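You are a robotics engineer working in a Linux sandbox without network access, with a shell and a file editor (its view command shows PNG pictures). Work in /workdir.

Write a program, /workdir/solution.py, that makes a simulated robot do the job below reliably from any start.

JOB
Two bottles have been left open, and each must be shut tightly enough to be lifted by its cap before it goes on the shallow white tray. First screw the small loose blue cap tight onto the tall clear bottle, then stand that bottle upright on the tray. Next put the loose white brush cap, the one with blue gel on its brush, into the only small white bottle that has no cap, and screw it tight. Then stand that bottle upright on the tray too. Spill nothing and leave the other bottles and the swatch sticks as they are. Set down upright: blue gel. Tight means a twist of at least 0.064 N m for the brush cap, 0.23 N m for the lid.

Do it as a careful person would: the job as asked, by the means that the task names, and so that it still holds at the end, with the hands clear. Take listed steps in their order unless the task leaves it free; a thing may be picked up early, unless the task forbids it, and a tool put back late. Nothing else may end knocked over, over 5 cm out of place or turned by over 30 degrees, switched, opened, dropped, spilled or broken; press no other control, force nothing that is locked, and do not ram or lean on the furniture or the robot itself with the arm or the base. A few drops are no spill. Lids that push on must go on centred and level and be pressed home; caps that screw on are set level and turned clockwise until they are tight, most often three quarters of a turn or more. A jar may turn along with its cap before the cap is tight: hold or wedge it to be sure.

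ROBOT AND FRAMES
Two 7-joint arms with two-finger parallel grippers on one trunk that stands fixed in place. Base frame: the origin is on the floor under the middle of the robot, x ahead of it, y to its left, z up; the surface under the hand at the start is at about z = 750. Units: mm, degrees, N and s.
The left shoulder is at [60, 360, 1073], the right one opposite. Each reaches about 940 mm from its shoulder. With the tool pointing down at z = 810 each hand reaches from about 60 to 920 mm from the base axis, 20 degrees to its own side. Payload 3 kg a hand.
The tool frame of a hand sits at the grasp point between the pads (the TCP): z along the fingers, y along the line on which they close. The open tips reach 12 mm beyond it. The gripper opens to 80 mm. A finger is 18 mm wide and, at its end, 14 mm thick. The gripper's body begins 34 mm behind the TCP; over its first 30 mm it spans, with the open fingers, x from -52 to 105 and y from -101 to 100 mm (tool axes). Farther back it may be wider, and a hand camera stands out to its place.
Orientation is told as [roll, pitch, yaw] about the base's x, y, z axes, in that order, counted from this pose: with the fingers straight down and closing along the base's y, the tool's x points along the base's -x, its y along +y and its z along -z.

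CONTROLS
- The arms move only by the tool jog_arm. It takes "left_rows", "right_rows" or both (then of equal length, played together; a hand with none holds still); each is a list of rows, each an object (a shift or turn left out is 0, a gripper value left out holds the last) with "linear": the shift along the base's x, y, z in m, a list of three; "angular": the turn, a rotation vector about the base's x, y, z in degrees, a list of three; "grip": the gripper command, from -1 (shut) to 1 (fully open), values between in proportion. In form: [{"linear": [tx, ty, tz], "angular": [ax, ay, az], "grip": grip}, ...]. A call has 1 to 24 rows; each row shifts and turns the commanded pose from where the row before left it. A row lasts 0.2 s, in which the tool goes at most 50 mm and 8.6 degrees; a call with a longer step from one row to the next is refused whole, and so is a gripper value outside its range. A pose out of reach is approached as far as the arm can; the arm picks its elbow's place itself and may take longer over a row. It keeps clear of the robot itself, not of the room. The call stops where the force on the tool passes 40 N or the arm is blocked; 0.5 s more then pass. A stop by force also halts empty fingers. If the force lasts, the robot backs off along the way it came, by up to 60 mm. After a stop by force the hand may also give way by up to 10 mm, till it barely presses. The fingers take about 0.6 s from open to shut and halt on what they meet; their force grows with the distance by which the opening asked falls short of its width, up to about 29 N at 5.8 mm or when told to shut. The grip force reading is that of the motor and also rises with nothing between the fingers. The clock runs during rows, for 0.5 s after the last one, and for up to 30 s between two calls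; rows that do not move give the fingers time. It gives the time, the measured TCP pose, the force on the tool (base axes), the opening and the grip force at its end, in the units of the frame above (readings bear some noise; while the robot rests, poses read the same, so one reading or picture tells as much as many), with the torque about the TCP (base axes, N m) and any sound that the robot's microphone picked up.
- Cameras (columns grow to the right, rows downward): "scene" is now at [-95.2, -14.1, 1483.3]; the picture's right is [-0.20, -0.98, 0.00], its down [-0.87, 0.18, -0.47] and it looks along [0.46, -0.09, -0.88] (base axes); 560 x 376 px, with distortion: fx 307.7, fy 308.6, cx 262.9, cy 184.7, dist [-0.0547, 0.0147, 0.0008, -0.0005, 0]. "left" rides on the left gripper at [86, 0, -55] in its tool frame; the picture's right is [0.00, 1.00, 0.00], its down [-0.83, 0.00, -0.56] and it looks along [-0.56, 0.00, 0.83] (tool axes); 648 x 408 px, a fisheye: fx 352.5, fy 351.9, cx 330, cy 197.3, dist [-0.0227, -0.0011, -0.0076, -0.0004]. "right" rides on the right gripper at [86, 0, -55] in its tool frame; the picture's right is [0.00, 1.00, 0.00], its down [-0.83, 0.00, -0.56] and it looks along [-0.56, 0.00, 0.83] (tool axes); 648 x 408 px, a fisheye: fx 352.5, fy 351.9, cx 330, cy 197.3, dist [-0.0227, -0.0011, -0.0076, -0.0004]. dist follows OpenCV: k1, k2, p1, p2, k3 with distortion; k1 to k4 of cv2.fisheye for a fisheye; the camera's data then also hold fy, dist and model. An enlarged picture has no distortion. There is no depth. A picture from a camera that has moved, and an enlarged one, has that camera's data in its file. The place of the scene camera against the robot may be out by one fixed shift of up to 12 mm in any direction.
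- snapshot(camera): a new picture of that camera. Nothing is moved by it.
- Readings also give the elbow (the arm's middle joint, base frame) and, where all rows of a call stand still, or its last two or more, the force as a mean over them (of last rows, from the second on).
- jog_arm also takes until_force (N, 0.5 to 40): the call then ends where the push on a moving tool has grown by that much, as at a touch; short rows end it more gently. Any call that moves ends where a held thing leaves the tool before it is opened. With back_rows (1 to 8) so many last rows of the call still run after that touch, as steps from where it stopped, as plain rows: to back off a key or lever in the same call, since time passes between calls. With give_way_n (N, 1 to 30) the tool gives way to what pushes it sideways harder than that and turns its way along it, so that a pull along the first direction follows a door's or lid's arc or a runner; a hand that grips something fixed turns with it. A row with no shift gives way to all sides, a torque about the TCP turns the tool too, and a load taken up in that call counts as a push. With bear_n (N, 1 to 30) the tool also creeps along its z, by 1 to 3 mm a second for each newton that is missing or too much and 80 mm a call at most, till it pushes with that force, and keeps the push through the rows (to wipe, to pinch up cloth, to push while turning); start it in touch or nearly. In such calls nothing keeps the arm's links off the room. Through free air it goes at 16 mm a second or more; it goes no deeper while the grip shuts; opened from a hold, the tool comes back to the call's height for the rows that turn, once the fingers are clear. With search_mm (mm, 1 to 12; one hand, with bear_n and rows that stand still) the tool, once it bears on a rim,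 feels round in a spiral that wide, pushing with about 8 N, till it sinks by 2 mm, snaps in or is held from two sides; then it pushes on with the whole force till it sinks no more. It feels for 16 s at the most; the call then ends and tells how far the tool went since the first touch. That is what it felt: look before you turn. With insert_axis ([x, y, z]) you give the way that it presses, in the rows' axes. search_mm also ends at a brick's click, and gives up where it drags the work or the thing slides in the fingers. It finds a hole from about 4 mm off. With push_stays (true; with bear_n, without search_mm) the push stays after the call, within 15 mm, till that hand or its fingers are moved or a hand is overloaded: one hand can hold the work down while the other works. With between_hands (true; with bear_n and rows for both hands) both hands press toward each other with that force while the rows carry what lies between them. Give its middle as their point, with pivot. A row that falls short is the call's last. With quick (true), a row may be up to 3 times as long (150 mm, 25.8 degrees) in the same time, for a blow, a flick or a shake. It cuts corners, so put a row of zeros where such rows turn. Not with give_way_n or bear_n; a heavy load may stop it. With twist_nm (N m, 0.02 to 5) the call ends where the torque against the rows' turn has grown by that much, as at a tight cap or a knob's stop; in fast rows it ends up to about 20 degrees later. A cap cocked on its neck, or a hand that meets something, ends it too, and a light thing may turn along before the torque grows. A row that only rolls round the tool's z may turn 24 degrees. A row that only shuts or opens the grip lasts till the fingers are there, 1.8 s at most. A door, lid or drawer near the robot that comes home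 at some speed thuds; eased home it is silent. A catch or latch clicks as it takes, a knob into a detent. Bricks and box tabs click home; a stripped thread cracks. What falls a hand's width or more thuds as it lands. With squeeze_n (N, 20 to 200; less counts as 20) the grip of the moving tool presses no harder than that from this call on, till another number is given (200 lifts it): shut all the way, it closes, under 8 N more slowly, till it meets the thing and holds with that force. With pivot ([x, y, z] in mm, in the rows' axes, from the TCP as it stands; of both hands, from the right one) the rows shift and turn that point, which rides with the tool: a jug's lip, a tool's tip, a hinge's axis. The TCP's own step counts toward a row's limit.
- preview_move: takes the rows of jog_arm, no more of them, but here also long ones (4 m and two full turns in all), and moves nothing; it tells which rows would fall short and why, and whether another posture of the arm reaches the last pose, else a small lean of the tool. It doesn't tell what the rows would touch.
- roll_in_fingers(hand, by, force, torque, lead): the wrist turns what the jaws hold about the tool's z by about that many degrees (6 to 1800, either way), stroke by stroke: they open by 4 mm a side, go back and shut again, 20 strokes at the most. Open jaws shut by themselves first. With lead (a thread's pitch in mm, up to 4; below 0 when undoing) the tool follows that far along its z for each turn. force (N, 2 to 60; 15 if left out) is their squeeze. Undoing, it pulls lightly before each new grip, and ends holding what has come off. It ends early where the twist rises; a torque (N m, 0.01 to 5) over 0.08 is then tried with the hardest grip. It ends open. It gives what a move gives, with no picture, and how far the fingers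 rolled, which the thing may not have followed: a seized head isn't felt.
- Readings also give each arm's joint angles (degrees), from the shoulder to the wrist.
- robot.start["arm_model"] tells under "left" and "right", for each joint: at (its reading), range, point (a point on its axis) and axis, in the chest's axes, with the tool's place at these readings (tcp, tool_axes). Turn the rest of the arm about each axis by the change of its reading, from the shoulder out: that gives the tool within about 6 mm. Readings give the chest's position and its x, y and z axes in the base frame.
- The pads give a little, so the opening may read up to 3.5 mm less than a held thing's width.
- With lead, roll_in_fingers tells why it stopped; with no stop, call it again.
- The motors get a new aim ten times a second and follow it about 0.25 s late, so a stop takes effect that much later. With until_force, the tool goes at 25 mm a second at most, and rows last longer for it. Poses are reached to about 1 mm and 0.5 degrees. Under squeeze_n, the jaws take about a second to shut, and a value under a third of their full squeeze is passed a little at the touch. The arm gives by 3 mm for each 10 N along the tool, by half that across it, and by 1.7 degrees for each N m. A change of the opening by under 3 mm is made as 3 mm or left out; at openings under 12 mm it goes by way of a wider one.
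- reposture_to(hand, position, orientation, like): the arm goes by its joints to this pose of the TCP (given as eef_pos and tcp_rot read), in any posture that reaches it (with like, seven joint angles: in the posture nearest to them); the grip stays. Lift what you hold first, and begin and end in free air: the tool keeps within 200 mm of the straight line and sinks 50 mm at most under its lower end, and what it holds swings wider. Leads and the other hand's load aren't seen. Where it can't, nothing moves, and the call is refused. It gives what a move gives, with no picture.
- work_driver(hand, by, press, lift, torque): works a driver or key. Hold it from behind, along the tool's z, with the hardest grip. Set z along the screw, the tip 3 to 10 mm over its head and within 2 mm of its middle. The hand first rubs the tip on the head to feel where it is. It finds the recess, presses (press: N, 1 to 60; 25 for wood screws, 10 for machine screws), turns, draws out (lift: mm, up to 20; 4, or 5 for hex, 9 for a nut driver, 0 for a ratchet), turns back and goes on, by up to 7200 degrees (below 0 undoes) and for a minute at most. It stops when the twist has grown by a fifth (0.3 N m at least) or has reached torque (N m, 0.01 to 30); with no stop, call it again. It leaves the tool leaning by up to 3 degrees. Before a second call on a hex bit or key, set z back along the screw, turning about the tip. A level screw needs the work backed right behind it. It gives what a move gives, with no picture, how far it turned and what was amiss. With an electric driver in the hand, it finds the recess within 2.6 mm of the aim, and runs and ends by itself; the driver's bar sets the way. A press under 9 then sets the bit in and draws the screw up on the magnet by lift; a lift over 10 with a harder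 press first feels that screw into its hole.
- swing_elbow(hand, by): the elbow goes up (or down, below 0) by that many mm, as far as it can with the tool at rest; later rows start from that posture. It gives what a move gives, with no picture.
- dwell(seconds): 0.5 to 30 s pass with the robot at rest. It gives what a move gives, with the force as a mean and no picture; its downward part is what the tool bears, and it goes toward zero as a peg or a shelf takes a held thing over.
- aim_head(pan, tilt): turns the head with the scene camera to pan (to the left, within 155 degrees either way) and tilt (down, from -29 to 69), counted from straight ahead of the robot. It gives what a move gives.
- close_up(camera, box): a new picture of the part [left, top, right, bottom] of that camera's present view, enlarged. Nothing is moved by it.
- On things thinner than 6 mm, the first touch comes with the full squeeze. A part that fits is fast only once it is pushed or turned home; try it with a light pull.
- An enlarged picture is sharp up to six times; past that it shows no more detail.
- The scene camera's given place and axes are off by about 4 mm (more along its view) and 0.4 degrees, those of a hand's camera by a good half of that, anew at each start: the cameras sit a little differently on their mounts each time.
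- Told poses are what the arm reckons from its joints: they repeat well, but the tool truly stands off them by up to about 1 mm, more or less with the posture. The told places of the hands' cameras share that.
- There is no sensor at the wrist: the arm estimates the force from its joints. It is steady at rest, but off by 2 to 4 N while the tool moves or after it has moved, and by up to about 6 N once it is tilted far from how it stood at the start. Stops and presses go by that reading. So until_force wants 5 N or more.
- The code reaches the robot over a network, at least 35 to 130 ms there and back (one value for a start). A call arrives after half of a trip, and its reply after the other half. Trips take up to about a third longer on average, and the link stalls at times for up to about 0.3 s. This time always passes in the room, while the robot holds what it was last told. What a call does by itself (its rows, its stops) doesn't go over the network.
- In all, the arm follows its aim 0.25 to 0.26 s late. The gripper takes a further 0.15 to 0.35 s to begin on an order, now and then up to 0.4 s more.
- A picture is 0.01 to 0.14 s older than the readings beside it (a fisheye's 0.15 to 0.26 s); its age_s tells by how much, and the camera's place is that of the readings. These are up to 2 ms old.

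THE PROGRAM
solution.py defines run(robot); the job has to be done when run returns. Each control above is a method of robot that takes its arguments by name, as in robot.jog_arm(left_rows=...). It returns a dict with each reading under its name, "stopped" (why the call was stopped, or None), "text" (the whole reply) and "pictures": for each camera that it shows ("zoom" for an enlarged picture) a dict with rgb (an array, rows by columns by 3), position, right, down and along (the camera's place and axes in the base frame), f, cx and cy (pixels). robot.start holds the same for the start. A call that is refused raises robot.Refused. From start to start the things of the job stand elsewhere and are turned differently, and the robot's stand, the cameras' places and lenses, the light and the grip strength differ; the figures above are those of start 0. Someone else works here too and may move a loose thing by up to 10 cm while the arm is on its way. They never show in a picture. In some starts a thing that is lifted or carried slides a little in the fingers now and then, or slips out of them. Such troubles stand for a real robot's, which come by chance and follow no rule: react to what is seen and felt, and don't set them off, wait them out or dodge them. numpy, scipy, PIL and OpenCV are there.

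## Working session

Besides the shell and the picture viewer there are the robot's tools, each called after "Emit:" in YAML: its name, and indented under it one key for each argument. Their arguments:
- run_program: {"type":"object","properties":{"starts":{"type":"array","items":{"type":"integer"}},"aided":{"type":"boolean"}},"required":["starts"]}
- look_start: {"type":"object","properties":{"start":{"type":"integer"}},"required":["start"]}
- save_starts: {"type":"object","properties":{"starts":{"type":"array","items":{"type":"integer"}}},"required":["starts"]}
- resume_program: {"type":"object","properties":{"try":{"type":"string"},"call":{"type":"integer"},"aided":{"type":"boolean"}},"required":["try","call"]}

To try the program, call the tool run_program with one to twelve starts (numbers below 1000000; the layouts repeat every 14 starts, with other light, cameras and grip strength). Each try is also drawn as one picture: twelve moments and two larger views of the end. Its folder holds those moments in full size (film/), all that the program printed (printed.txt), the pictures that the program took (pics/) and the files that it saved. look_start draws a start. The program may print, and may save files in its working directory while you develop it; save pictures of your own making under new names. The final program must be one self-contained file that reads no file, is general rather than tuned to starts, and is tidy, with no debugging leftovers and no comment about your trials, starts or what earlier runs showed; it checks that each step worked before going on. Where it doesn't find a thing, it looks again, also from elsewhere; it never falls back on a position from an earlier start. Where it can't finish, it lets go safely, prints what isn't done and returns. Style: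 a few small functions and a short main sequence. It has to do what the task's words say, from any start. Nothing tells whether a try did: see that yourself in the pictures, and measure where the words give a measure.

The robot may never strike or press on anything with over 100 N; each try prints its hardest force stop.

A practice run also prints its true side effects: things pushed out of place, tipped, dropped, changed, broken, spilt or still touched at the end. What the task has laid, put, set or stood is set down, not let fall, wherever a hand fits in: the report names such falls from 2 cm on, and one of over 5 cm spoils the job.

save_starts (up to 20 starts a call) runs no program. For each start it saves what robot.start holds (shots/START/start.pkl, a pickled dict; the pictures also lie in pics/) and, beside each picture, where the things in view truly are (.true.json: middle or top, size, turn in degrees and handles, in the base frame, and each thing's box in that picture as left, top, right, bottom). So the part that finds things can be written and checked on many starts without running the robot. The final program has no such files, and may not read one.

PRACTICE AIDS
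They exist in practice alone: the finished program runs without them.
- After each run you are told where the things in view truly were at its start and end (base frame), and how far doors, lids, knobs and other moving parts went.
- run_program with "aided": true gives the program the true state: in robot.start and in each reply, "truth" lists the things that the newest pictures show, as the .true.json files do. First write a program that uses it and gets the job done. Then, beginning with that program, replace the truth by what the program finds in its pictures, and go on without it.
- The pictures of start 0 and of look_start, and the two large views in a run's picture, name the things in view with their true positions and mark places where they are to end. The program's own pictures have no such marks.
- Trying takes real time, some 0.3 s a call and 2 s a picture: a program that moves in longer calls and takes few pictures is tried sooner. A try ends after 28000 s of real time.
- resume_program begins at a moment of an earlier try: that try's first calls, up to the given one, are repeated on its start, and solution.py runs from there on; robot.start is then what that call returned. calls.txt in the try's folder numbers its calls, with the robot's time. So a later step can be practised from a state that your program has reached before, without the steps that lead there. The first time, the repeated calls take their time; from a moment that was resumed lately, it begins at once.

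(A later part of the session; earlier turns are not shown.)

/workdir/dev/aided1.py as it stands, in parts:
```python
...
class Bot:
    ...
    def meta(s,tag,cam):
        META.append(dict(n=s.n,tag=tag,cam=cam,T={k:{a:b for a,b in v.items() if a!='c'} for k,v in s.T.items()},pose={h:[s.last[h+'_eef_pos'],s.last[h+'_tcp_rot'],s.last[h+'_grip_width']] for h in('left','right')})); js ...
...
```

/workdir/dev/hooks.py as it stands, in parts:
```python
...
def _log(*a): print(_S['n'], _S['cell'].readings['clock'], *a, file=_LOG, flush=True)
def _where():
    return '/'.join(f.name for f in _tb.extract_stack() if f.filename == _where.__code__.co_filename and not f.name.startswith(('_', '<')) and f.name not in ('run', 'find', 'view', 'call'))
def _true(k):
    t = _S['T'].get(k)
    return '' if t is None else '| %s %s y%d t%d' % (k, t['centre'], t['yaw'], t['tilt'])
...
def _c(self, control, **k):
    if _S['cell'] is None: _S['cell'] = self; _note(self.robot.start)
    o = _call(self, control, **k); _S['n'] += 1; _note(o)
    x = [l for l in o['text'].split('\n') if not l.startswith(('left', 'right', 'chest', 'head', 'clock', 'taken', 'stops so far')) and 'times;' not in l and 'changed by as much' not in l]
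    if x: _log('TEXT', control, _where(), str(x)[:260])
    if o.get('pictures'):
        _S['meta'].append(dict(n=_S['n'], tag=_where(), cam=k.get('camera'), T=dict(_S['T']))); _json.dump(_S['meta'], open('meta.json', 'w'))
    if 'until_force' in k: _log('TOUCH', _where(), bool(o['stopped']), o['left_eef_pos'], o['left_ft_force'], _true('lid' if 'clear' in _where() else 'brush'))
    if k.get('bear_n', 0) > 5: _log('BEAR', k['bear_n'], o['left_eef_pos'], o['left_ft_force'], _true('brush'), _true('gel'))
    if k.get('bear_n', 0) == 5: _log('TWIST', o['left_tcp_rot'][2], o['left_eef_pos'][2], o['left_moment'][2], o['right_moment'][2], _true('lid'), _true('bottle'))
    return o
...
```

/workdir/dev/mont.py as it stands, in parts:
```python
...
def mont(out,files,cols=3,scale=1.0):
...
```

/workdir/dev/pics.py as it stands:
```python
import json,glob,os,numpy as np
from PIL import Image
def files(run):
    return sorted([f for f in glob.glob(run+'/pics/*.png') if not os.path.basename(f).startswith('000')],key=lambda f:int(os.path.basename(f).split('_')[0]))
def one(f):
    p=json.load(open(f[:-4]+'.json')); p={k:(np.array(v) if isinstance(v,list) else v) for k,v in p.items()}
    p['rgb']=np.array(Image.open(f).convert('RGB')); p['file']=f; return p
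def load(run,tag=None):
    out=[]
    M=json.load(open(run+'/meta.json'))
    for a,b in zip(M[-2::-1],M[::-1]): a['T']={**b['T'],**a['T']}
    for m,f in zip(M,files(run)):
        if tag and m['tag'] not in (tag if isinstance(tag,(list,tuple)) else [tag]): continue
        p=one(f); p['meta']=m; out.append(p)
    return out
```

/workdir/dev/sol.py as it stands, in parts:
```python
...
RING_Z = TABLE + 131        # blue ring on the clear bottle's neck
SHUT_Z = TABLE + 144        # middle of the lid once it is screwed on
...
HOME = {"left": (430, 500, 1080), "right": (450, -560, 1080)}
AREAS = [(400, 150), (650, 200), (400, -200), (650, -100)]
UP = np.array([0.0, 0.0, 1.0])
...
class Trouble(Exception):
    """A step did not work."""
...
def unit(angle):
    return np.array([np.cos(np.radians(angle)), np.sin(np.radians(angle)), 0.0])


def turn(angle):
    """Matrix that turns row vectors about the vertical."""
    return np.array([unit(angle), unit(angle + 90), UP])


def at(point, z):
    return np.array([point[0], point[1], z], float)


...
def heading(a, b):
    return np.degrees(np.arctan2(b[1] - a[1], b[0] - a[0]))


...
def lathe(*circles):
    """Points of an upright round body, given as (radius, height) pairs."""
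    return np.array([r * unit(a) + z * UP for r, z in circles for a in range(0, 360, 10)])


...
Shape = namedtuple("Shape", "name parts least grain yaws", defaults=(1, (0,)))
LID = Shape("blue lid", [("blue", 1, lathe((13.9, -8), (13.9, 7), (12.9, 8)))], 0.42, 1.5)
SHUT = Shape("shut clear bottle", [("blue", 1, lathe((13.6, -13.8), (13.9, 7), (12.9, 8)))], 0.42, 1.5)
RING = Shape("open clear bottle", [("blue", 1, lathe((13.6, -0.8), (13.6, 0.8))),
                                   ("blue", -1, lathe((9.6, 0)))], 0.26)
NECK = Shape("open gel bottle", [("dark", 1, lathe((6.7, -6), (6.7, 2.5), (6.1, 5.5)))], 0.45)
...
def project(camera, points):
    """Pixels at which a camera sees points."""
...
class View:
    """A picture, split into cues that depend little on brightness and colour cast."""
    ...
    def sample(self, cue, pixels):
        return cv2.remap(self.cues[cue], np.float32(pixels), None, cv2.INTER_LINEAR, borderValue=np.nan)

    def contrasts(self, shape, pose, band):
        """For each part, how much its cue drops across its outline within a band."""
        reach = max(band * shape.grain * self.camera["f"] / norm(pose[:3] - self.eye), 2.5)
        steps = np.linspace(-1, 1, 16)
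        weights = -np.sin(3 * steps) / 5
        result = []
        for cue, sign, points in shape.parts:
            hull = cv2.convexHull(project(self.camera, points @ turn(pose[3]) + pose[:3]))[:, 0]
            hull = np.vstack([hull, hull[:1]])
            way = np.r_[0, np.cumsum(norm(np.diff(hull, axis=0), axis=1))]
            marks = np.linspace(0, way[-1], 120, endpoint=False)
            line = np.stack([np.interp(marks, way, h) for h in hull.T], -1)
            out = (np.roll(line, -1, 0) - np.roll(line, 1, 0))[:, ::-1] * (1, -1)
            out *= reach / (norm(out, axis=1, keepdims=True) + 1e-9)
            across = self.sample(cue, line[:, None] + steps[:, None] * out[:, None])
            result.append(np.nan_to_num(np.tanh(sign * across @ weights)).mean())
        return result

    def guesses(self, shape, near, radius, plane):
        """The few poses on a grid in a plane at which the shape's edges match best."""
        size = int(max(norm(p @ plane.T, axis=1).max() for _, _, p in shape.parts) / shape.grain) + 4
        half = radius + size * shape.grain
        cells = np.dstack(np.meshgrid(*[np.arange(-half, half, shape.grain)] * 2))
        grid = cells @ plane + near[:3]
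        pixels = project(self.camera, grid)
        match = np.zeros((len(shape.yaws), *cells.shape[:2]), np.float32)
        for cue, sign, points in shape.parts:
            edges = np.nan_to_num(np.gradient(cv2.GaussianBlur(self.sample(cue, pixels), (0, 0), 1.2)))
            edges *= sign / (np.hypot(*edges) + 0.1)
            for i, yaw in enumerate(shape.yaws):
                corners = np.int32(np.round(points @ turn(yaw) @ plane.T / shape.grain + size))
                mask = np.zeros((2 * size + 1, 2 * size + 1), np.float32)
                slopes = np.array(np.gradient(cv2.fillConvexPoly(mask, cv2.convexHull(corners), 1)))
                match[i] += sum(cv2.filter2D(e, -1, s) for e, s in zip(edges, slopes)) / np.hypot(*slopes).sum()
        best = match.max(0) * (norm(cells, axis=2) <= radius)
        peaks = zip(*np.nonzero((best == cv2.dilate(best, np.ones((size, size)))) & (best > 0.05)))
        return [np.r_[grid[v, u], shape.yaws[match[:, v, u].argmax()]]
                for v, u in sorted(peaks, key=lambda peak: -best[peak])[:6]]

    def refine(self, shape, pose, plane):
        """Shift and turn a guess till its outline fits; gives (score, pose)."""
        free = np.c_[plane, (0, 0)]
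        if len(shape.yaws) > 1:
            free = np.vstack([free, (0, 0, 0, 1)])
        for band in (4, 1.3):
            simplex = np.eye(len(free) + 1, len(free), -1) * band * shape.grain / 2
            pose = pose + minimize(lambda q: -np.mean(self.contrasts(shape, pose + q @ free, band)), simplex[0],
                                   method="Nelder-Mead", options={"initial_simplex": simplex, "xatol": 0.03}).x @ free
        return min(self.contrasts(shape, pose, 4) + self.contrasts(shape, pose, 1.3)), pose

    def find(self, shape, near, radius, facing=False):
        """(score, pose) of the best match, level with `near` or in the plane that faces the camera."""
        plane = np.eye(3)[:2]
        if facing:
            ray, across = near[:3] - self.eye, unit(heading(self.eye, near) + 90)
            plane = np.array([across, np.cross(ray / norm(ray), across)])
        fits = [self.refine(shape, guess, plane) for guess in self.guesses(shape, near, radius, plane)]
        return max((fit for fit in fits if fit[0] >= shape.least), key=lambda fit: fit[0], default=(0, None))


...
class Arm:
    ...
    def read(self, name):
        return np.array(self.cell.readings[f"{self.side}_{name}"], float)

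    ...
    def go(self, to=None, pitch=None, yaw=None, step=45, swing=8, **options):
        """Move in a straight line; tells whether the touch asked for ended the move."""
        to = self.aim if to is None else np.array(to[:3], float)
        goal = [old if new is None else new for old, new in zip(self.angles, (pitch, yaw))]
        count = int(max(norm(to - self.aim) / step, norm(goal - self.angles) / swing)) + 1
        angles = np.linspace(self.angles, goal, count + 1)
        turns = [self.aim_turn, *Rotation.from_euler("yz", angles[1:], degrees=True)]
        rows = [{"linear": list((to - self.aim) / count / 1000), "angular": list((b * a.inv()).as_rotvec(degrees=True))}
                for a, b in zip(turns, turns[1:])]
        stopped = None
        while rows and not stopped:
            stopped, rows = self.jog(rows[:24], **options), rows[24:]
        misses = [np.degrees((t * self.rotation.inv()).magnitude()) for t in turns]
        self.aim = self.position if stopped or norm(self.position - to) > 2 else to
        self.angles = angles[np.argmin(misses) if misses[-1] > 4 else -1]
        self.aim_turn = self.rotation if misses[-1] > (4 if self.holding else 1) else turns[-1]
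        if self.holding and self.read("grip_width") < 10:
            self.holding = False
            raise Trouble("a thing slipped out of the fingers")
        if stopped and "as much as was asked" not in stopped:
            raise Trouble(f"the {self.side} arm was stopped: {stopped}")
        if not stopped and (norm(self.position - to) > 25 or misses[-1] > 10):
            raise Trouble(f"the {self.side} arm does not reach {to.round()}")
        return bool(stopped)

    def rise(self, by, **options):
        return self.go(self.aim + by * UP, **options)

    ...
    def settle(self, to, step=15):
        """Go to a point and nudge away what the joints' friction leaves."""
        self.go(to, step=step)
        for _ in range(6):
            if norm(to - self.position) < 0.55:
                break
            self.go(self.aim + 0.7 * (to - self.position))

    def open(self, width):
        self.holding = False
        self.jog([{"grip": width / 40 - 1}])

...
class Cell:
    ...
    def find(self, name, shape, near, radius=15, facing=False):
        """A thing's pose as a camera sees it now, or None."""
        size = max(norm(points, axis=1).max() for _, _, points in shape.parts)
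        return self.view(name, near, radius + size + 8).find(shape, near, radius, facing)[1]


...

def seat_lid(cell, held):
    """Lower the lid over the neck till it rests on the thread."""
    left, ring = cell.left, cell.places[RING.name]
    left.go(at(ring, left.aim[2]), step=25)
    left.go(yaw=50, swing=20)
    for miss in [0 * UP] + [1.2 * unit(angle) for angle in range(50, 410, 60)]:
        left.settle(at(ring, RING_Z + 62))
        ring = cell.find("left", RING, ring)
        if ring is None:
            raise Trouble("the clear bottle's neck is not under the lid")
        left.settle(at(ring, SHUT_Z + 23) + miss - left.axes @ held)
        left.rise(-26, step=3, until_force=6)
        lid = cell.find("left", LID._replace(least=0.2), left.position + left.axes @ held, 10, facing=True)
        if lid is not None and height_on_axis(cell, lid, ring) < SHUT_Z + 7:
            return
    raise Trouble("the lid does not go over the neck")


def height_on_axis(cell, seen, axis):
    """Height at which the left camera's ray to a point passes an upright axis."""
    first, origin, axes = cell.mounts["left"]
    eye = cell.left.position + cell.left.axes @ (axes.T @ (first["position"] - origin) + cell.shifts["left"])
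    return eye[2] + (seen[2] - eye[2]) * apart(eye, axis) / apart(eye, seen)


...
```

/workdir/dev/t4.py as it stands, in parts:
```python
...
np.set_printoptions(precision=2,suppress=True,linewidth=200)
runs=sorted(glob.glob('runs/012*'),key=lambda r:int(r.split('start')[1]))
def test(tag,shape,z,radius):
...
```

```bash
cd /workdir; cut -c1-190 runs/013_start0/log.txt | sed 's/shut_clear_bottle\///' | head -42; echo; cut -c1-190 runs/013_start11/log.txt | sed 's/shut_clear_bottle\///'| head -12
```

```text
11 12.3 SEE  calibrate/hover/locate/likely_spots/survey open clear bottle 0.46 [377.7 105.1 881.    0. ] | bottle [369.0, 104.0, 824.0] y104 t0
18 19.7 SEE  calibrate/hover/locate open clear bottle 0.41 [369.2 101.5 881.    0. ] | bottle [369.0, 104.0, 824.0] y104 t0
19 19.7 SEE  calibrate/hover/locate open clear bottle 0.43 [370.2 101.8 881.    0. ] | bottle [369.0, 104.0, 824.0] y104 t0
23 23.8 SEE  calibrate/hover open clear bottle 0.35 [369.1 103.3 881.    0. ] | bottle [369.0, 104.0, 824.0] y104 t0
25 24.9 SEE  calibrate/sight open clear bottle 0.35 [370.3 103.3 881.    0. ] | bottle [369.0, 104.0, 824.0] y104 t0
27 26.1 SEE  calibrate/sight open clear bottle 0.35 [369.8 102.5 881.    0. ] | bottle [369.0, 104.0, 824.0] y104 t0
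29 29.1 SEE  calibrate/sight open clear bottle 0.43 [365.8 104.9 881.    0. ] | bottle [369.0, 104.0, 824.0] y104 t0
31 30.4 SEE  calibrate/sight open clear bottle 0.31 [365.7 105.1 881.    0. ] | bottle [369.0, 104.0, 824.0] y104 t0
36 38.3 SEE  calibrate open clear bottle 0.34 [376.8 104.8 881.    0. ] | bottle [369.0, 104.0, 824.0] y104 t0
36 38.3 RET  calibrate None (array([ 2. ,  1.7, -0.6]), array([-8.9, -0.8,  0. ]), array([367.9, 104. , 881. ,   0. ]), '| bottle [369.0, 104.0, 824.0] y104 t0')
37 38.3 SEE  find_tray/survey tray 0.86 [381.8 -41.3 762.    2.5] | tray [385.0, -39.0, 756.0] y3 t0
39 38.3 SEE  find_tray/survey tray 0.87 [382.  -41.3 762.    2.5] | tray [385.0, -39.0, 756.0] y3 t0
41 38.3 SEE  locate/likely_spots/survey blue lid 0.66 [399.5 181.3 758.    0. ] | lid [400.0, 180.0, 758.0] y-90 t0
48 48.5 SEE  locate blue lid 0.61 [398.8 179.4 758.    0. ] | lid [400.0, 180.0, 758.0] y-90 t0
49 48.5 SEE  locate blue lid 0.70 [399.1 180.1 758.    0. ] | lid [400.0, 180.0, 758.0] y-90 t0
54 58.5 SEE  hold_bottle open clear bottle 0.36 [368. 104. 881.   0.] | bottle [369.0, 104.0, 824.0] y104 t0
56 60.1 SEE  hold_bottle open clear bottle 0.34 [368. 104. 881.   0.] | bottle [369.0, 104.0, 824.0] y104 t0
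58 61.5 SEE  hold_bottle open clear bottle 0.35 [367.9 104.  881.    0. ] | bottle [369.0, 104.0, 824.0] y104 t0
60 62.6 SEE  hold_bottle open clear bottle 0.33 [368.  103.9 881.    0. ] | bottle [369.0, 104.0, 824.0] y104 t0
68 71.6 GRIP hold_bottle [368.6 104.2 821.4] 52.8 28.9
76 81.6 SEE  pick_lid/hover blue lid 0.72 [399.4 179.  758.    0. ] | lid [400.0, 180.0, 758.0] y-90 t0
79 85.3 GRIP pick_lid [399.5 178.7 764.3] 27.0 28.6
80 87.9 RET  pick_lid [ 0.3 -0.   6.3] 
89 96.8 SEE  seat_lid open clear bottle 0.32 [372.1  73.3 881.    0. ] | bottle [373.0, 74.0, 824.0] y103 t0
93 101.5 TOUCH seat_lid/rise/go/jog True [372.5, 73.0, 912.4] [-0.4, -2.2, 0.4] | lid [371.0, 71.0, 906.0] y64 t0
94 101.5 SEE  seat_lid blue lid 0.50 [371.7  72.5 905.2   0. ] | lid [371.0, 71.0, 906.0] y64 t0
94 101.5 RET  height_on_axis 904.5840326923956 
102 108.0 SEE  seat_lid open clear bottle 0.33 [372.1  73.5 881.    0. ] | bottle [373.0, 74.0, 824.0] y103 t0
105 111.8 TOUCH seat_lid/rise/go/jog True [373.3, 74.3, 912.4] [-0.6, -1.1, 1.2] | lid [372.0, 73.0, 906.0] y64 t0
106 111.8 SEE  seat_lid blue lid 0.53 [372.5  73.9 905.3   0. ] | lid [372.0, 73.0, 906.0] y64 t0
106 111.8 RET  height_on_axis 905.7405500826961 
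108 113.3 SEE  seat_lid open clear bottle 0.30 [372.3  73.5 881.    0. ] | bottle [373.0, 74.0, 824.0] y103 t0
110 116.3 TOUCH seat_lid/rise/go/jog True [372.3, 75.1, 912.4] [0.6, -1.7, 0.4] | lid [371.0, 74.0, 906.0] y64 t0
111 116.3 SEE  seat_lid blue lid 0.51 [371.4  74.6 905.2   0. ] | lid [371.0, 74.0, 906.0] y64 t0
111 116.3 RET  height_on_axis 905.3913570357437 
119 122.8 SEE  seat_lid open clear bottle 0.32 [372.6  73.  881.    0. ] | bottle [373.0, 74.0, 824.0] y103 t0
127 130.9 TOUCH seat_lid/rise/go/jog True [371.5, 73.1, 912.3] [0.1, -1.1, 1.8] | lid [370.0, 72.0, 906.0] y64 t0
128 130.9 SEE  seat_lid blue lid 0.51 [370.7  72.9 905.4   0. ] | lid [370.0, 72.0, 906.0] y64 t0
128 130.9 RET  height_on_axis 904.4611695872268 
130 132.4 SEE  seat_lid open clear bottle 0.33 [371.9  73.4 881.    0. ] | bottle [373.0, 74.0, 824.0] y103 t0
132 135.4 TOUCH seat_lid/rise/go/jog True [371.4, 72.9, 912.2] [-0.1, -1.9, 0.2] | lid [370.0, 72.0, 906.0] y64 t1
133 135.4 SEE  seat_lid blue lid 0.52 [370.8  72.6 905.4   0. ] | lid [371.0, 72.0, 906.0] y64 t1

11 10.7 SEE  calibrate/hover/locate/likely_spots/survey open clear bottle 0.46 [463.   44.5 881.    0. ] | bottle [445.0, 41.0, 824.0] y-162 t0
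12 10.7 SEE  calibrate/hover/locate/likely_spots/survey open clear bottle 0.49 [463.1  44.5 881.    0. ] | bottle [445.0, 41.0, 824.0] y-162 t0
13 10.7 SEE  calibrate/hover/locate/likely_spots/survey open clear bottle 0.47 [463.   44.5 881.    0. ] | bottle [445.0, 41.0, 824.0] y-162 t0
14 10.7 SEE  calibrate/hover/locate/likely_spots/survey open clear bottle 0.50 [463.2  44.6 881.    0. ] | bottle [445.0, 41.0, 824.0] y-162 t0
18 17.0 SEE  calibrate/hover/locate open clear bottle 0.42 [446.5  42.2 881.    0. ] | bottle [445.0, 41.0, 824.0] y-162 t0
19 17.0 SEE  calibrate/hover/locate open clear bottle 0.35 [447.   42.9 881.    0. ] | bottle [445.0, 41.0, 824.0] y-162 t0
23 20.9 MISS calibrate/hover open clear bottle 0.25 [446.1  42.4 881.    0. ] | bottle [445.0, 41.0, 824.0] y-162 t0
27 24.5 SEE  calibrate/hover/locate open clear bottle 0.40 [445.9  42.4 881.    0. ] | bottle [445.0, 41.0, 824.0] y-162 t0
28 24.5 SEE  calibrate/hover/locate open clear bottle 0.38 [446.7  42.9 881.    0. ] | bottle [445.0, 41.0, 824.0] y-162 t0
32 28.4 SEE  calibrate/hover open clear bottle 0.39 [446.9  42.5 881.    0. ] | bottle [445.0, 41.0, 824.0] y-162 t0
34 29.4 MISS calibrate/sight open clear bottle 0.25 [446.4  42.5 881.    0. ] | bottle [445.0, 41.0, 824.0] y-162 t0
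34 29.4 TROUBLE calibrate/sight the open clear bottle went out of sight
```

```bash
cd /workdir; cat > dev/dbg.py <<'E'
import sys,glob,time,json; sys.path.insert(0,'dev')
from pics import files,one; from mont import mont
from sol import *
np.set_printoptions(precision=2,suppress=True,linewidth=200)
def pics(run,key=''):
    out=[]
    for m,f in zip(json.load(open(run+'/meta.json')),files(run)):
        if key in m['tag']: p=one(f); p['meta']=m; out.append(p)
    return out
def draw(v,shape,pose,im=None,col=(255,255,0)):
    im=v.camera['rgb'].copy() if im is None else im
    if pose is None: return im
    for cue,sign,pts in shape.parts:
        P=cv2.convexHull(project(v.camera,pts@turn(pose[3])+pose[:3]))
        cv2.polylines(im,[np.round(P*16).astype(np.int32)],True,col,1,cv2.LINE_AA,4)
    return im
def cue(v,name): return cv2.cvtColor(np.uint8(np.clip(v.cues[name],0,1)*255),cv2.COLOR_GRAY2RGB)
E
cat > dev/t7.py <<'E'
from dbg import *
I=[]
P=pics('runs/013_start0','sight')[:4]+pics('runs/013_start0','seat_lid')[:2]
J=[]
for i,p in enumerate(P):
    v=View(p,0); c=p['meta']['T']['bottle']['centre']
    s,q=v.find(RING._replace(least=0),at(c,881),15); print(np.array(v.contrasts(RING,q,4)+v.contrasts(RING,q,1.3)))
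    I.append(draw(v,RING,q)); J.append(cue(v,'blue'))
mont('v/a.png',I+J,6,0.48)
E
python3 dev/t7.py
```

```text
[0.6  0.66 0.35 0.4 ]
[0.57 0.61 0.62 0.35]
[0.55 0.61 0.57 0.43]
[0.53 0.61 0.31 0.36]
[0.59 0.62 0.67 0.35]
[0.42 0.44 0.42 0.31]
```

View /workdir/v/a.png

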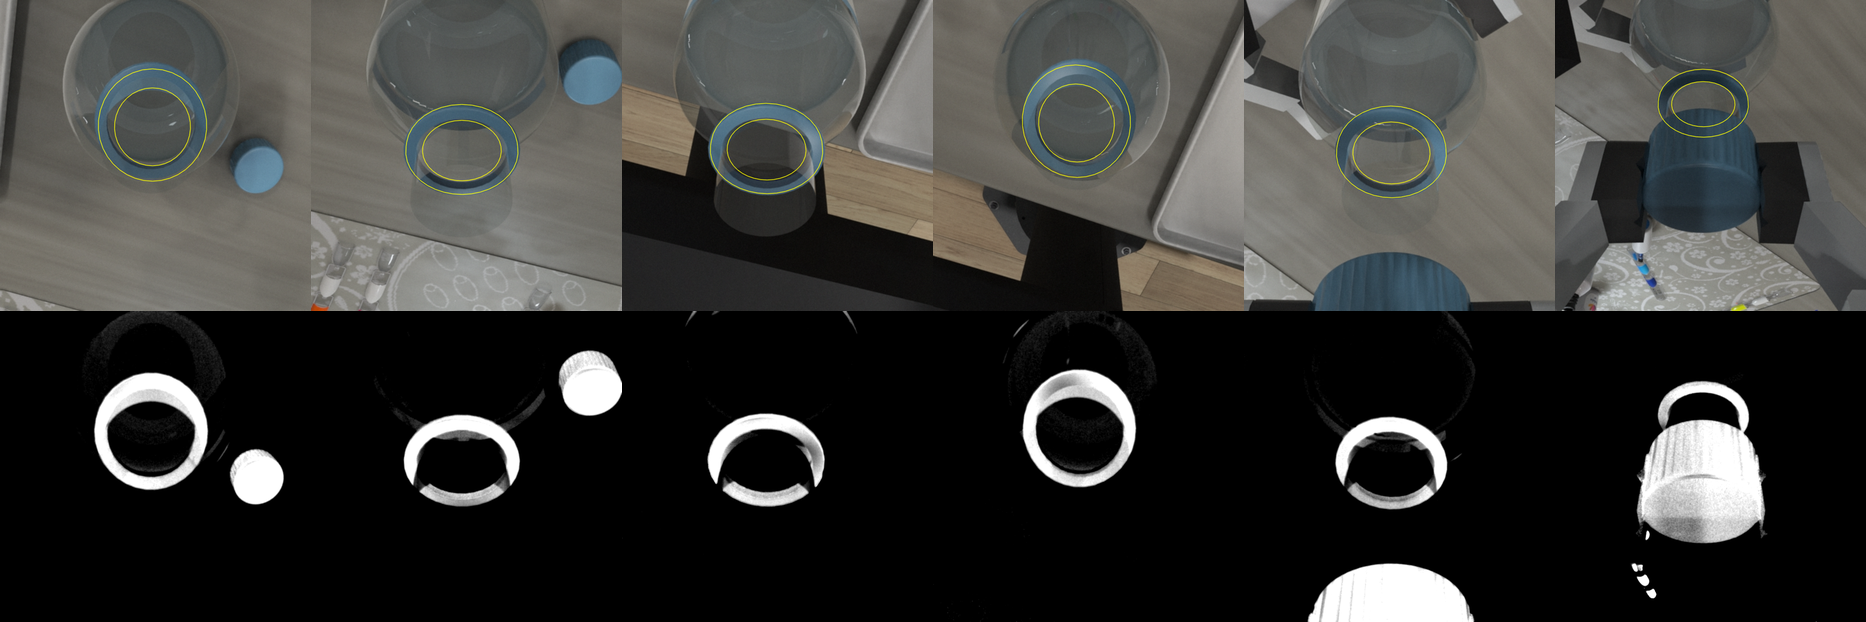

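```bash
cd /workdir; cat > dev/t7.py <<'E'
from dbg import *
from pics import load
def climb(f,n,size):
    r=minimize(lambda q:-f(q),np.zeros(n),method='Nelder-Mead',options=dict(initial_simplex=np.vstack([np.zeros(n),np.eye(n)*size]),xatol=0.01,fatol=1e-5))
    return r.x,-r.fun
mk=lambda r,h:Shape('r',[('blue',1,lathe((r,-h),(r,h)))],0)
for run in ('runs/013_start0','runs/013_start11'):
  for p in pics(run,'sight')[:4]+pics(run,'seat_lid')[:1]:
    v=View(p,0); c=p['meta']['T']['bottle']['centre']
    s,q=v.find(mk(14,.8),at(c,881),15)
    x,s=climb(lambda x:v.contrasts(mk(14+x[2],.8+x[3]),q+[x[0],x[1],0,0],1.0)[0],4,0.4)
    print(c,q[:2]+x[:2],'r,h',x[2:]+[14,.8],round(s,2))
runs=sorted(glob.glob('runs/012*'))
for tag in ('r_hold','r_near'):
  A=[]
  for r in runs:
    for p in load(r,tag):
        v=View(p,0); c=p['meta']['T']['bottle']['centre']; s,q=v.find(mk(14,.8),at(c,881),10,True)
        F=np.array([[*p['right'],0],[0,0,1,0]]); q=np.r_[at(c,q[2]),0]+F[0]*((q[:3]-c)@p['right'])
        x,s=climb(lambda x:v.contrasts(mk(14+x[2],.8+x[3]),q+x[:2]@F,1.3)[0],4,0.4); A.append([q[2]+x[1],14+x[2],.8+x[3],s])
  print(tag,np.mean(A,0),np.std(A,0))
E
python3 dev/t7.py; grep -E "TOUCH|RET  height" runs/013_start0/log.txt | cut -c1-200 | tail -8
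```

```text
[369.0, 104.0, 824.0] [369.47 102.67] r,h [14.21  0.06] 0.73
[369.0, 104.0, 824.0] [369.97 102.51] r,h [14.04  0.55] 0.66
[369.0, 104.0, 824.0] [365.53 104.87] r,h [14.15  0.65] 0.68
[369.0, 104.0, 824.0] [366.7 104.7] r,h [14.2   0.25] 0.72
[373.0, 74.0, 824.0] [374.56  73.46] r,h [13.81  0.68] 0.67
[445.0, 41.0, 824.0] [446.06  42.52] r,h [13.9   0.16] 0.73
[445.0, 41.0, 824.0] [445.06  42.5 ] r,h [13.94 -0.03] 0.73
[445.0, 41.0, 824.0] [445.35  42.95] r,h [13.8   0.49] 0.69
[445.0, 41.0, 824.0] [445.08  41.15] r,h [13.81  0.62] 0.72
r_hold [880.9   13.37   0.64   0.61] [1.36 0.78 0.7  0.03]
r_near [881.06  13.64   0.54   0.55] [1.41 0.29 0.09 0.03]
128 130.9 RET  height_on_axis 904.4611695872268 
132 135.4 TOUCH shut_clear_bottle/seat_lid/rise/go/jog True [371.4, 72.9, 912.2] [-0.1, -1.9, 0.2] | lid [370.0, 72.0, 906.0] y64 t1
133 135.4 RET  height_on_axis 904.4324380201725 
137 140.1 TOUCH shut_clear_bottle/seat_lid/rise/go/jog True [372.8, 72.7, 912.3] [-0.1, -0.9, 1.0] | lid [372.0, 71.0, 906.0] y64 t1
138 140.1 RET  height_on_axis 904.919068341967 
143 145.5 TOUCH shut_clear_bottle/seat_lid/rise/go/jog True [373.5, 73.9, 912.4] [0.1, -1.2, 1.4] | lid [372.0, 73.0, 906.0] y64 t1
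144 145.5 RET  height_on_axis 906.1311876621967 
145 146.8 TOUCH clear_hands/put_down/go/jog True [373.5, 73.7, 912.3] [-0.8, -1.9, 0.7] | lid [373.0, 72.0, 906.0] y64 t2
```

```bash
cd /workdir; cat > dev/ed.py <<'E'
import re
class Ed:
    def __init__(s,f='dev/sol.py'): s.f=f; s.t=open(f).read()
    def sub(s,a,b):
        assert s.t.count(a)==1,(s.t.count(a),a); s.t=s.t.replace(a,b)
    def fn(s,name,new):
        m=re.search(r'^( *)(def|class) '+name+r'\b.*?(?=^\n*(?! {0,0}\1 )\n* *[^ \n]|\Z)',s.t,re.S|re.M) if False else None
        L=s.t.split('\n'); idx=[i for i,l in enumerate(L) if re.match(r' *(def|class) '+name+r'\b',l)]; assert len(idx)==1,(name,idx)
        i=idx[0]; ind=len(L[i])-len(L[i].lstrip()); j=i+1
        while j<len(L) and (not L[j].strip() or len(L[j])-len(L[j].lstrip())>ind): j+=1
        if new.strip():
            while not L[j-1].strip(): j-=1
            L[i:j]=new.strip('\n').split('\n')
        else: L[i:j]=[]
        s.t='\n'.join(L)
    def save(s):
        open(s.f,'w').write(s.t); compile(s.t,s.f,'exec')
        open('solution.py','w').write(open('dev/sol.py').read()+open('dev/hooks.py').read())
E
python3 - <<'E'
import sys; sys.path.insert(0,'dev')
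from ed import Ed
e=Ed()
e.sub('(650, -100)]','(580, -50)]')
e.sub('''lathe((13.6, -0.8), (13.6, 0.8))),
                                   ("blue", -1, lathe((9.6, 0)))], 0.26)''','''lathe((13.5, -0.8), (13.9, 0), (13.5, 0.8))),
                                   ("blue", -1, lathe((10, 0)))], 0.26)''')
e.fn('guesses','''
    def guesses(self, shape, near, radius, plane):
        """The few poses on a grid in a plane at which the shape's edges match best."""
        flat = np.linalg.inv(np.vstack([plane, near[:3] - self.eye]))[:, :2] / shape.grain
        size = int(max(norm(points @ flat, axis=1).max() for _, _, points in shape.parts)) + 6
        half = radius + size * shape.grain
        cells = np.dstack(np.meshgrid(*[np.arange(-half, half, shape.grain)] * 2))
        grid = cells @ plane + near[:3]
        pixels = project(self.camera, grid)
        match = np.zeros((len(shape.yaws), *cells.shape[:2]), np.float32)
        for cue, sign, points in shape.parts:
            edges = np.nan_to_num(np.gradient(cv2.GaussianBlur(self.sample(cue, pixels), (0, 0), 1.2)))
            edges *= sign / (np.hypot(*edges) + 0.1)
            for i, yaw in enumerate(shape.yaws):
                corners = cv2.convexHull(np.int32(np.round(points @ turn(yaw) @ flat + size)))
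                mask = cv2.fillConvexPoly(np.zeros((2 * size + 1, 2 * size + 1), np.float32), corners, 1)
                slopes = np.gradient(mask)
                match[i] += sum(cv2.filter2D(e, -1, s) for e, s in zip(edges, slopes)) / np.hypot(*slopes).sum()
        best = match.max(0) * (norm(cells, axis=2) <= radius)
        peaks = zip(*np.nonzero((best == cv2.dilate(best, np.ones((size, size)))) & (best > 0.05)))
        return [np.r_[grid[v, u], shape.yaws[match[:, v, u].argmax()]]
                for v, u in sorted(peaks, key=lambda peak: -best[peak])[:6]]
''')
e.fn('refine','''
    def refine(self, shape, pose, plane):
        """Shift and turn a guess till its outer outlines fit; gives (score, pose)."""
        outer = shape._replace(parts=[part for part in shape.parts if part[1] > 0])
        free = np.vstack([np.c_[plane, (0, 0)], (0, 0, 0, 1)])[:2 + (len(shape.yaws) > 1)]
        for band in (4, 1.3):
            simplex = np.eye(len(free) + 1, len(free), -1) * band * shape.grain / 2
            fit = minimize(lambda q: -np.mean(self.contrasts(outer, pose + q @ free, band)), simplex[0],
                           method="Nelder-Mead", options={"initial_simplex": simplex, "xatol": 0.03})
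            pose = pose + fit.x @ free
        return min(self.contrasts(shape, pose, 4) + self.contrasts(shape, pose, 1.3)) / 2, pose
''')
e.sub('''.mean())
        return result''','''.mean())
        return np.array(result)''')
e.sub('''    def find(self, shape, near, radius, facing=False):
        """(score, pose) of the best match, level with `near` or in the plane that faces the camera."""
        plane = np.eye(3)[:2]
        if facing:
            ray, across = near[:3] - self.eye, unit(heading(self.eye, near) + 90)
            plane = np.array([across, np.cross(ray / norm(ray), across)])
''','''    def find(self, shape, near, radius, upright=False):
        """(score, pose) of the best match in the level plane through `near`, or in the upright one."""
        plane = turn(heading(self.eye, near))[1:] if upright else np.eye(3)[:2]
''')
e.t=e.t.replace('facing','upright')
e.fn('height_on_axis','')
e.fn('seat_lid','''
def seat_lid(cell, held):
    """Lower the lid over the neck till it rests on the thread."""
    left, ring = cell.left, cell.places[RING.name]

    def seated():
        lid = cell.find("left", LID._replace(least=0.2), left.position + left.axes @ held, 10, upright=True)
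        return lid is not None and lid[2] < SHUT_Z + 7

    left.go(at(ring, left.aim[2]), step=25)
    left.go(yaw=50, swing=20)
    for _ in range(3):
        left.settle(at(ring, RING_Z + 62))
        ring = cell.find("left", RING, ring)
        if ring is None:
            raise Trouble("the clear bottle's neck is not under the lid")
        left.settle(at(ring, SHUT_Z + 21) - left.axes @ held)
        left.rise(-26, step=3, until_force=6)
        if not seated():
            left.go(bear_n=6, search_mm=4)
        if seated():
            return
    raise Trouble("the lid does not go over the neck")
''')
e.sub('''norm(self.position - to) > 25 or''','''norm(self.position - to) > 40 or''')
e.save()
h=Ed('dev/hooks.py')
h.sub("if k.get('bear_n', 0) > 5:","if 'search_mm' in k: _log('SEARCH', o['left_eef_pos'], o['left_ft_force'], o['stopped'], _true('lid'), _true('brush'))\n    elif k.get('bear_n', 0) > 5:")
h.sub("return '/'.join(f.name for f in _tb.extract_stack() if f.filename == _where.__code__.co_filename and not f.name.startswith(('_', '<')) and f.name not in ('run', 'find', 'view', 'call'))","return '/'.join([f.name for f in _tb.extract_stack() if f.filename == _where.__code__.co_filename and not f.name.startswith(('_', '<')) and f.name not in ('run', 'find', 'view', 'call', 'jog', 'go', 'rise', 'likely_spots', 'stand_on_tray', 'shut_clear_bottle', 'put_brush_in', 'attempt')][-3:])")
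h.sub("'clear' in _where()","'clear_b' in _where() or 'lid' in _where()")
h.save()
E
```

```text
(no output)
```

Emit:
run_program:
  starts: [0]
  aided: true

```text
start 0: the program ran to its end; ended at 196 s after 179 calls; force stops 0; side effects: none; picture: runs/014_start0/film.png
truly, at the start (base frame, mm): cleanser refill bottle middle [369.0, 104.0, 824.0], turned 104.0 degrees; white swatch tray middle [385.0, -39.0, 756.0], turned 3.0 degrees; blue gel bottle middle [704.0, 261.0, 777.0], turned -4.0 degrees; lid middle [400.0, 180.0, 758.0], turned -90.0 degrees; brush cap middle [628.0, 276.0, 760.0], turned -47.0 degrees; remover dispenser lid middle [742.0, -125.0, 850.0], turned to 0.0 degrees (shut 0.0, open 125.0); green swatch stick middle [631.0, 237.0, 753.0], turned -177.0 degrees; cleanser dispenser lid middle [732.0, -25.0, 850.0], turned to 0.0 degrees (shut 0.0, open 125.0); drill switch middle [585.0, -209.0, 773.0], slid to 0.0 (shut 0.0, open 7.0); lint-free wipe middle [589.0, -91.0, 750.0], its own corners [[561.0, -56.0, 750.0], [555.0, -118.0, 751.0], [617.0, -126.0, 750.0], [623.0, -64.0, 751.0]], 100% lying open; brush cap middle [731.0, 204.0, 793.0], turned -117.0 degrees; blue swatch stick middle [686.0, 342.0, 753.0], turned -119.0 degrees; nail drill middle [585.0, -220.0, 760.0], turned -90.0 degrees; glass brush dish middle [655.0, -165.0, 768.0], turned -90.0 degrees; yellow swatch stick middle [645.0, 476.0, 753.0], turned 179.0 degrees; pink swatch stick middle [628.0, 128.0, 753.0], turned -179.0 degrees
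truly, at the end (base frame, mm): cleanser refill bottle middle [373.0, 75.0, 824.0], turned 104.0 degrees; white swatch tray middle [385.0, -39.0, 756.0], turned 3.0 degrees; blue gel bottle middle [704.0, 261.0, 777.0], turned -4.0 degrees; dusting brush middle [630.0, -400.0, 787.0], turned -90.0 degrees; emery board middle [565.0, -405.0, 752.0], turned -89.0 degrees; yellow swatch stick middle [645.0, 476.0, 753.0], turned 179.0 degrees; drill bit middle [585.0, -305.0, 760.0], turned to -0.0 degrees (shut 0.0, open 360.0); brush cap middle [628.0, 276.0, 760.0], turned -47.0 degrees; brush pot middle [715.0, -375.0, 793.0], turned -90.0 degrees; blue swatch stick middle [686.0, 342.0, 753.0], turned -119.0 degrees
truly, parts that move: remover dispenser lid turns from 0 (shut) to 125 (open) degrees: 0 at the start, 0 to 0 on the way, 0 at the end; cleanser dispenser lid turns from 0 (shut) to 125 (open) degrees: 0 at the start, 0 to 0 on the way, 0 at the end; drill switch slides from 0 (shut) to 7 (open) mm: 0 at the start, 0 to 0 on the way, 0 at the end; ninety-nine second button slides from 0 (shut) to 2 (open) mm: -0 at the start, -0 to -0 on the way, -0 at the end; sixty second button slides from 0 (shut) to 2 (open) mm: -0 at the start, -0 to -0 on the way, -0 at the end; thirty second button slides from 0 (shut) to 2 (open) mm: -0 at the start, -0 to -0 on the way, -0 at the end; drill bit turns from 0 (shut) to 360 (open) degrees: -0 at the start, -0 to -0 on the way, -0 at the end
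Could not screw the lid onto the clear bottle: the left arm was stopped: stopped in row 1 (left hand): it sank and bears again, or is held from two sides; the commanded pose is now the measured one.
Could not screw the lid onto the clear bottle: the open clear bottle is nowhere to be seen.
Could not screw the lid onto the clear bottle: the open clear bottle is nowhere to be seen.
Not done: screw the lid onto the clear bottle; stand the clear bottle on the tray; put the brush cap into the gel bottle; screw the brush cap tight; stand the gel bottle on the tray.
```

```bash
cd /workdir; grep -v -E "TWIST|survey|hold_bottle open|/locate|hover" runs/014_start0/log.txt | cut -c1-200 | head -90
```

```text
25 24.6 SEE  calibrate/sight open clear bottle 0.41 [369.5 102.6 881.    0. ] | bottle [369.0, 104.0, 824.0] y104 t0
27 25.9 SEE  calibrate/sight open clear bottle 0.54 [369.8 102.6 881.    0. ] | bottle [369.0, 104.0, 824.0] y104 t0
29 28.8 SEE  calibrate/sight open clear bottle 0.57 [366.4 104.7 881.    0. ] | bottle [369.0, 104.0, 824.0] y104 t0
31 30.0 SEE  calibrate/sight open clear bottle 0.36 [366.9 104.6 881.    0. ] | bottle [369.0, 104.0, 824.0] y104 t0
36 38.0 SEE  calibrate open clear bottle 0.49 [376.4 104.7 881.    0. ] | bottle [369.0, 104.0, 824.0] y104 t0
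36 38.0 RET  calibrate None (array([0.7, 1.5, 0.6]), array([-8.2, -1.1,  0. ]), array([368.2, 103.6, 881. ,   0. ]), '| bottle [369.0, 104.0, 824.0] y104 t0')
48 48.0 SEE  locate blue lid 0.68 [399. 179. 758.   0.] | lid [400.0, 180.0, 758.0] y-90 t0
49 48.0 SEE  locate blue lid 0.73 [399.5 179.7 758.    0. ] | lid [400.0, 180.0, 758.0] y-90 t0
62 65.9 GRIP hold_bottle [368.4 103.6 821.6] 52.8 28.7
76 82.2 GRIP pick_lid [399.  179.4 764.4] 27.0 29.0
77 84.8 RET  pick_lid [0.2 0.  6.4] 
86 93.7 SEE  seat_lid open clear bottle 0.56 [372.6  74.5 881.    0. ] | bottle [373.0, 75.0, 824.0] y104 t0
94 101.7 TOUCH seat_lid True [372.5, 75.2, 912.2] [-0.6, -2.0, 0.6] | lid [372.0, 74.0, 906.0] y64 t0
95 101.7 SEE  seat_lid/seated blue lid 0.62 [372.3  75.1 905.2   0. ] | lid [372.0, 74.0, 906.0] y64 t0
96 106.4 TEXT jog_arm seat_lid ['the left tool went since the first touch: [1.2, 0.8, -9.4]', 'stopped in row 1 (left hand): it sank and bears again, or is held from two sides; the commanded pose is n
96 106.4 SEARCH [374.1, 75.5, 903.0] [-1.0, -0.7, 2.2] stopped in row 1 (left hand): it sank and bears again, or is held from two sides; the commanded pose is now the measured one | lid [373.0, 75.0, 
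96 106.4 TROUBLE seat_lid the left arm was stopped: stopped in row 1 (left hand): it sank and bears again, or is held from two sides; the commanded pose is now the measured one
97 107.4 TOUCH clear_hands/put_down True [374.2, 75.2, 903.0] [-0.7, -0.5, 1.8] | brush [628.0, 276.0, 760.0] y-47 t91
```

```bash
cd /workdir; python3 - <<'E'
import sys; sys.path.insert(0,'dev')
from ed import Ed
e=Ed()
e.sub('''if stopped and "as much as was asked" not in stopped:''','''if stopped and (not options or "limit" in stopped):''')
e.save()
E
cat > dev/lg.sh <<'E'
grep -v -E "TWIST|survey|hold_bottle open|SEE .*locate|SEE .*hover|SEE .*sight" $1/log.txt | cut -c1-${3:-190} | awk -v n=${2:-0} '$1>=n'
E
```

```text
(no output)
```

Emit:
run_program:
  starts: [11]
  aided: true

```text
start 11: the program ran to its end; ended at 388 s after 291 calls; force stops 0; side effects: none; picture: runs/015_start11/film.png
truly, at the start (base frame, mm): cleanser refill bottle middle [445.0, 41.0, 824.0], turned -162.0 degrees; white swatch tray middle [364.0, -247.0, 756.0], turned 159.0 degrees; blue gel bottle middle [654.0, 261.0, 777.0], turned -4.0 degrees; remover dispenser lid middle [692.0, -125.0, 850.0], turned to 0.0 degrees (shut 0.0, open 125.0); cleanser dispenser lid middle [682.0, -25.0, 850.0], turned to 0.0 degrees (shut 0.0, open 125.0); brush cap middle [681.0, 204.0, 793.0], turned -117.0 degrees; brush cap middle [578.0, 276.0, 760.0], turned -47.0 degrees; drill switch middle [535.0, -209.0, 773.0], slid to 0.0 (shut 0.0, open 7.0); green swatch stick middle [581.0, 237.0, 753.0], turned -177.0 degrees; remover dispenser middle [695.0, -125.0, 800.0], turned -90.0 degrees; glass brush dish middle [605.0, -165.0, 768.0], turned -90.0 degrees; brush cap middle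 [694.0, 151.0, 793.0], turned -50.0 degrees; buffing block middle [595.0, -260.0, 762.0], turned -86.0 degrees; nail drill middle [535.0, -220.0, 760.0], turned -90.0 degrees; brush cap middle [725.0, 326.0, 793.0], turned -102.0 degrees; blue swatch stick middle [636.0, 342.0, 753.0], turned -119.0 degrees
truly, at the end (base frame, mm): cleanser refill bottle middle [317.0, -236.0, 828.0], turned -161.0 degrees; white swatch tray middle [364.0, -247.0, 756.0], turned 159.0 degrees; blue gel bottle middle [654.0, 261.0, 777.0], turned -4.0 degrees; dusting brush middle [580.0, -400.0, 787.0], turned -90.0 degrees; ninety-nine second button middle [675.0, 609.0, 843.0], slid to -0.0 (shut 0.0, open 2.0); yellow swatch stick middle [595.0, 476.0, 753.0], turned 179.0 degrees; emery board middle [515.0, -405.0, 752.0], turned -89.0 degrees; sixty second button middle [675.0, 645.0, 843.0], slid to -0.0 (shut 0.0, open 2.0); thirty second button middle [675.0, 681.0, 843.0], slid to -0.0 (shut 0.0, open 2.0); brush cap middle [569.0, 258.0, 786.0], turned 27.0 degrees; lid middle [317.0, -236.0, 897.0], turned 107.0 degrees; brush pot middle [665.0, -375.0, 793.0], turned -90.0 degrees; drill bit middle [535.0, -305.0, 760.0], turned to -0.0 degrees (shut 0.0, open 360.0); blue swatch stick middle [636.0, 342.0, 753.0], turned -119.0 degrees; brush cap middle [765.0, 455.0, 793.0], turned -102.0 degrees; brush cap middle [725.0, 326.0, 793.0], turned -102.0 degrees
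truly, parts that move: remover dispenser lid turns from 0 (shut) to 125 (open) degrees: 0 at the start, 0 to 0 on the way, 0 at the end; cleanser dispenser lid turns from 0 (shut) to 125 (open) degrees: 0 at the start, 0 to 0 on the way, 0 at the end; drill switch slides from 0 (shut) to 7 (open) mm: 0 at the start, 0 to 0 on the way, 0 at the end; drill bit turns from 0 (shut) to 360 (open) degrees: -0 at the start, -0 to -0 on the way, -0 at the end; ninety-nine second button slides from 0 (shut) to 2 (open) mm: -0 at the start, -0 to -0 on the way, -0 at the end; sixty second button slides from 0 (shut) to 2 (open) mm: -0 at the start, -0 to -0 on the way, -0 at the end; thirty second button slides from 0 (shut) to 2 (open) mm: -0 at the start, -0 to -0 on the way, -0 at the end; curing lamp tray slides from 0 (shut) to 125 (open) mm: 0 at the start, 0 to 0 on the way, 0 at the end
Could not put the brush cap into the gel bottle: the right arm does not reach [ 506.  129. 1000.].
Could not put the brush cap into the gel bottle: the left arm does not reach [ 400. -200.  980.].
Could not put the brush cap into the gel bottle: the left arm does not reach [ 400. -200.  980.].
Not done: put the brush cap into the gel bottle; screw the brush cap tight; stand the gel bottle on the tray.
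```

```bash
cd /workdir; sh dev/lg.sh runs/015_start11 | head -80
```

```text
36 35.1 SEE  calibrate open clear bottle 0.58 [462.2  44.2 881.    0. ] | bottle [445.0, 41.0, 824.0] y-162 t0
36 35.1 RET  calibrate None (array([ 0.3, -0.4,  0.7]), array([-16.9,  -1.8,   0. ]), array([445.3,  42.4, 881. ,   0. ]), '| bottle [445.0, 41.0, 824.0] y-162 t0')
68 67.1 GRIP hold_bottle [445.4  42.6 820.7] 53.6 32.9
80 80.8 GRIP pick_lid [349.1 181.4 764.5] 26.8 33.6
81 83.5 RET  pick_lid [-0.1  0.   6.5] 
89 91.4 SEE  seat_lid open clear bottle 0.61 [444.6  41.7 881.    0. ] | bottle [445.0, 41.0, 824.0] y-161 t0
93 95.9 TOUCH seat_lid True [444.8, 41.5, 912.4] [-1.6, 0.7, 3.1] | lid [446.0, 43.0, 906.0] y16 t1
94 95.9 SEE  seat_lid/seated blue lid 0.55 [444.2  42.1 906.9   0. ] | lid [446.0, 43.0, 906.0] y16 t1
95 101.7 TEXT jog_arm seat_lid ['the left tool went since the first touch: [-1.7, -2.5, -9.4]', 'stopped in row 1 (left hand): it sank and bears again, or is held from two sides; the command
95 101.7 SEARCH [443.5, 38.9, 903.0] [-0.6, 1.5, 2.2] stopped in row 1 (left hand): it sank and bears again, or is held from two sides; the commanded pose is now the measured one | lid [444.
96 101.7 SEE  seat_lid/seated blue lid 0.46 [443.2  39.3 890.6   0. ] | lid [444.0, 40.0, 897.0] y16 t0
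114 124.4 SEE  tighten_lid shut clear bottle 0.75 [444.2  40.5 894.5   0. ] | lid [444.0, 39.0, 895.0] y-180 t1
116 127.8 GRIP tighten_lid [444.2  40.4 901.2] 26.8 32.9
170 184.0 RET  pinpoint [444.4  41.  893.5   0. ] 
175 191.4 GRIP place_clear_bottle [444.6  40.9 896.6] 27.0 32.3
179 202.4 TOUCH place_clear_bottle True [317.1, -235.4, 899.7] [-1.4, 2.0, -0.1] | lid [318.0, -236.0, 898.0] y107 t0
188 212.4 RET  pinpoint [ 317.2 -234.9  896.8    0. ] 
224 261.5 GRIP pick_brush [564.9 264.4 768.3] 17.4 32.4
226 266.7 RET  pick_brush [35.4 -0.  39.4] 
229 275.9 TROUBLE insert_brush/travel the right arm does not reach [ 506.  129. 1000.]
230 280.8 TOUCH clear_hands/put_down True [565.1, 264.9, 804.2] [-1.2, 2.8, 0.8] | brush [569.0, 258.0, 786.0] y27 t1
247 308.0 MISS locate brush cap 0.06 [655.5 244.2 760.5  37.8] | brush [569.0, 258.0, 786.0] y27 t0
251 315.6 MISS locate brush cap 0.00 [526.1  19.3 760.5 104. ] | brush [569.0, 258.0, 786.0] y27 t0
255 323.4 MISS locate brush cap 0.03 [681.3 248.7 760.5 119.1] | brush [772.0, 95.0, 793.0] y-110 t0
257 330.8 TROUBLE locate/travel the left arm does not reach [ 400. -200.  980.]
273 355.3 MISS locate brush cap 0.00 [730.  173.1 760.5 192. ] | brush [569.0, 258.0, 786.0] y27 t0
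277 363.0 MISS locate brush cap 0.00 [526.2  -2.3 760.5 102.9] | brush [569.0, 258.0, 786.0] y27 t0
281 371.0 MISS locate brush cap 0.00 [821.4 240.7 760.5  20.9] | brush [772.0, 95.0, 793.0] y-110 t0
283 378.6 TROUBLE locate/travel the left arm does not reach [ 400. -200.  980.]
```

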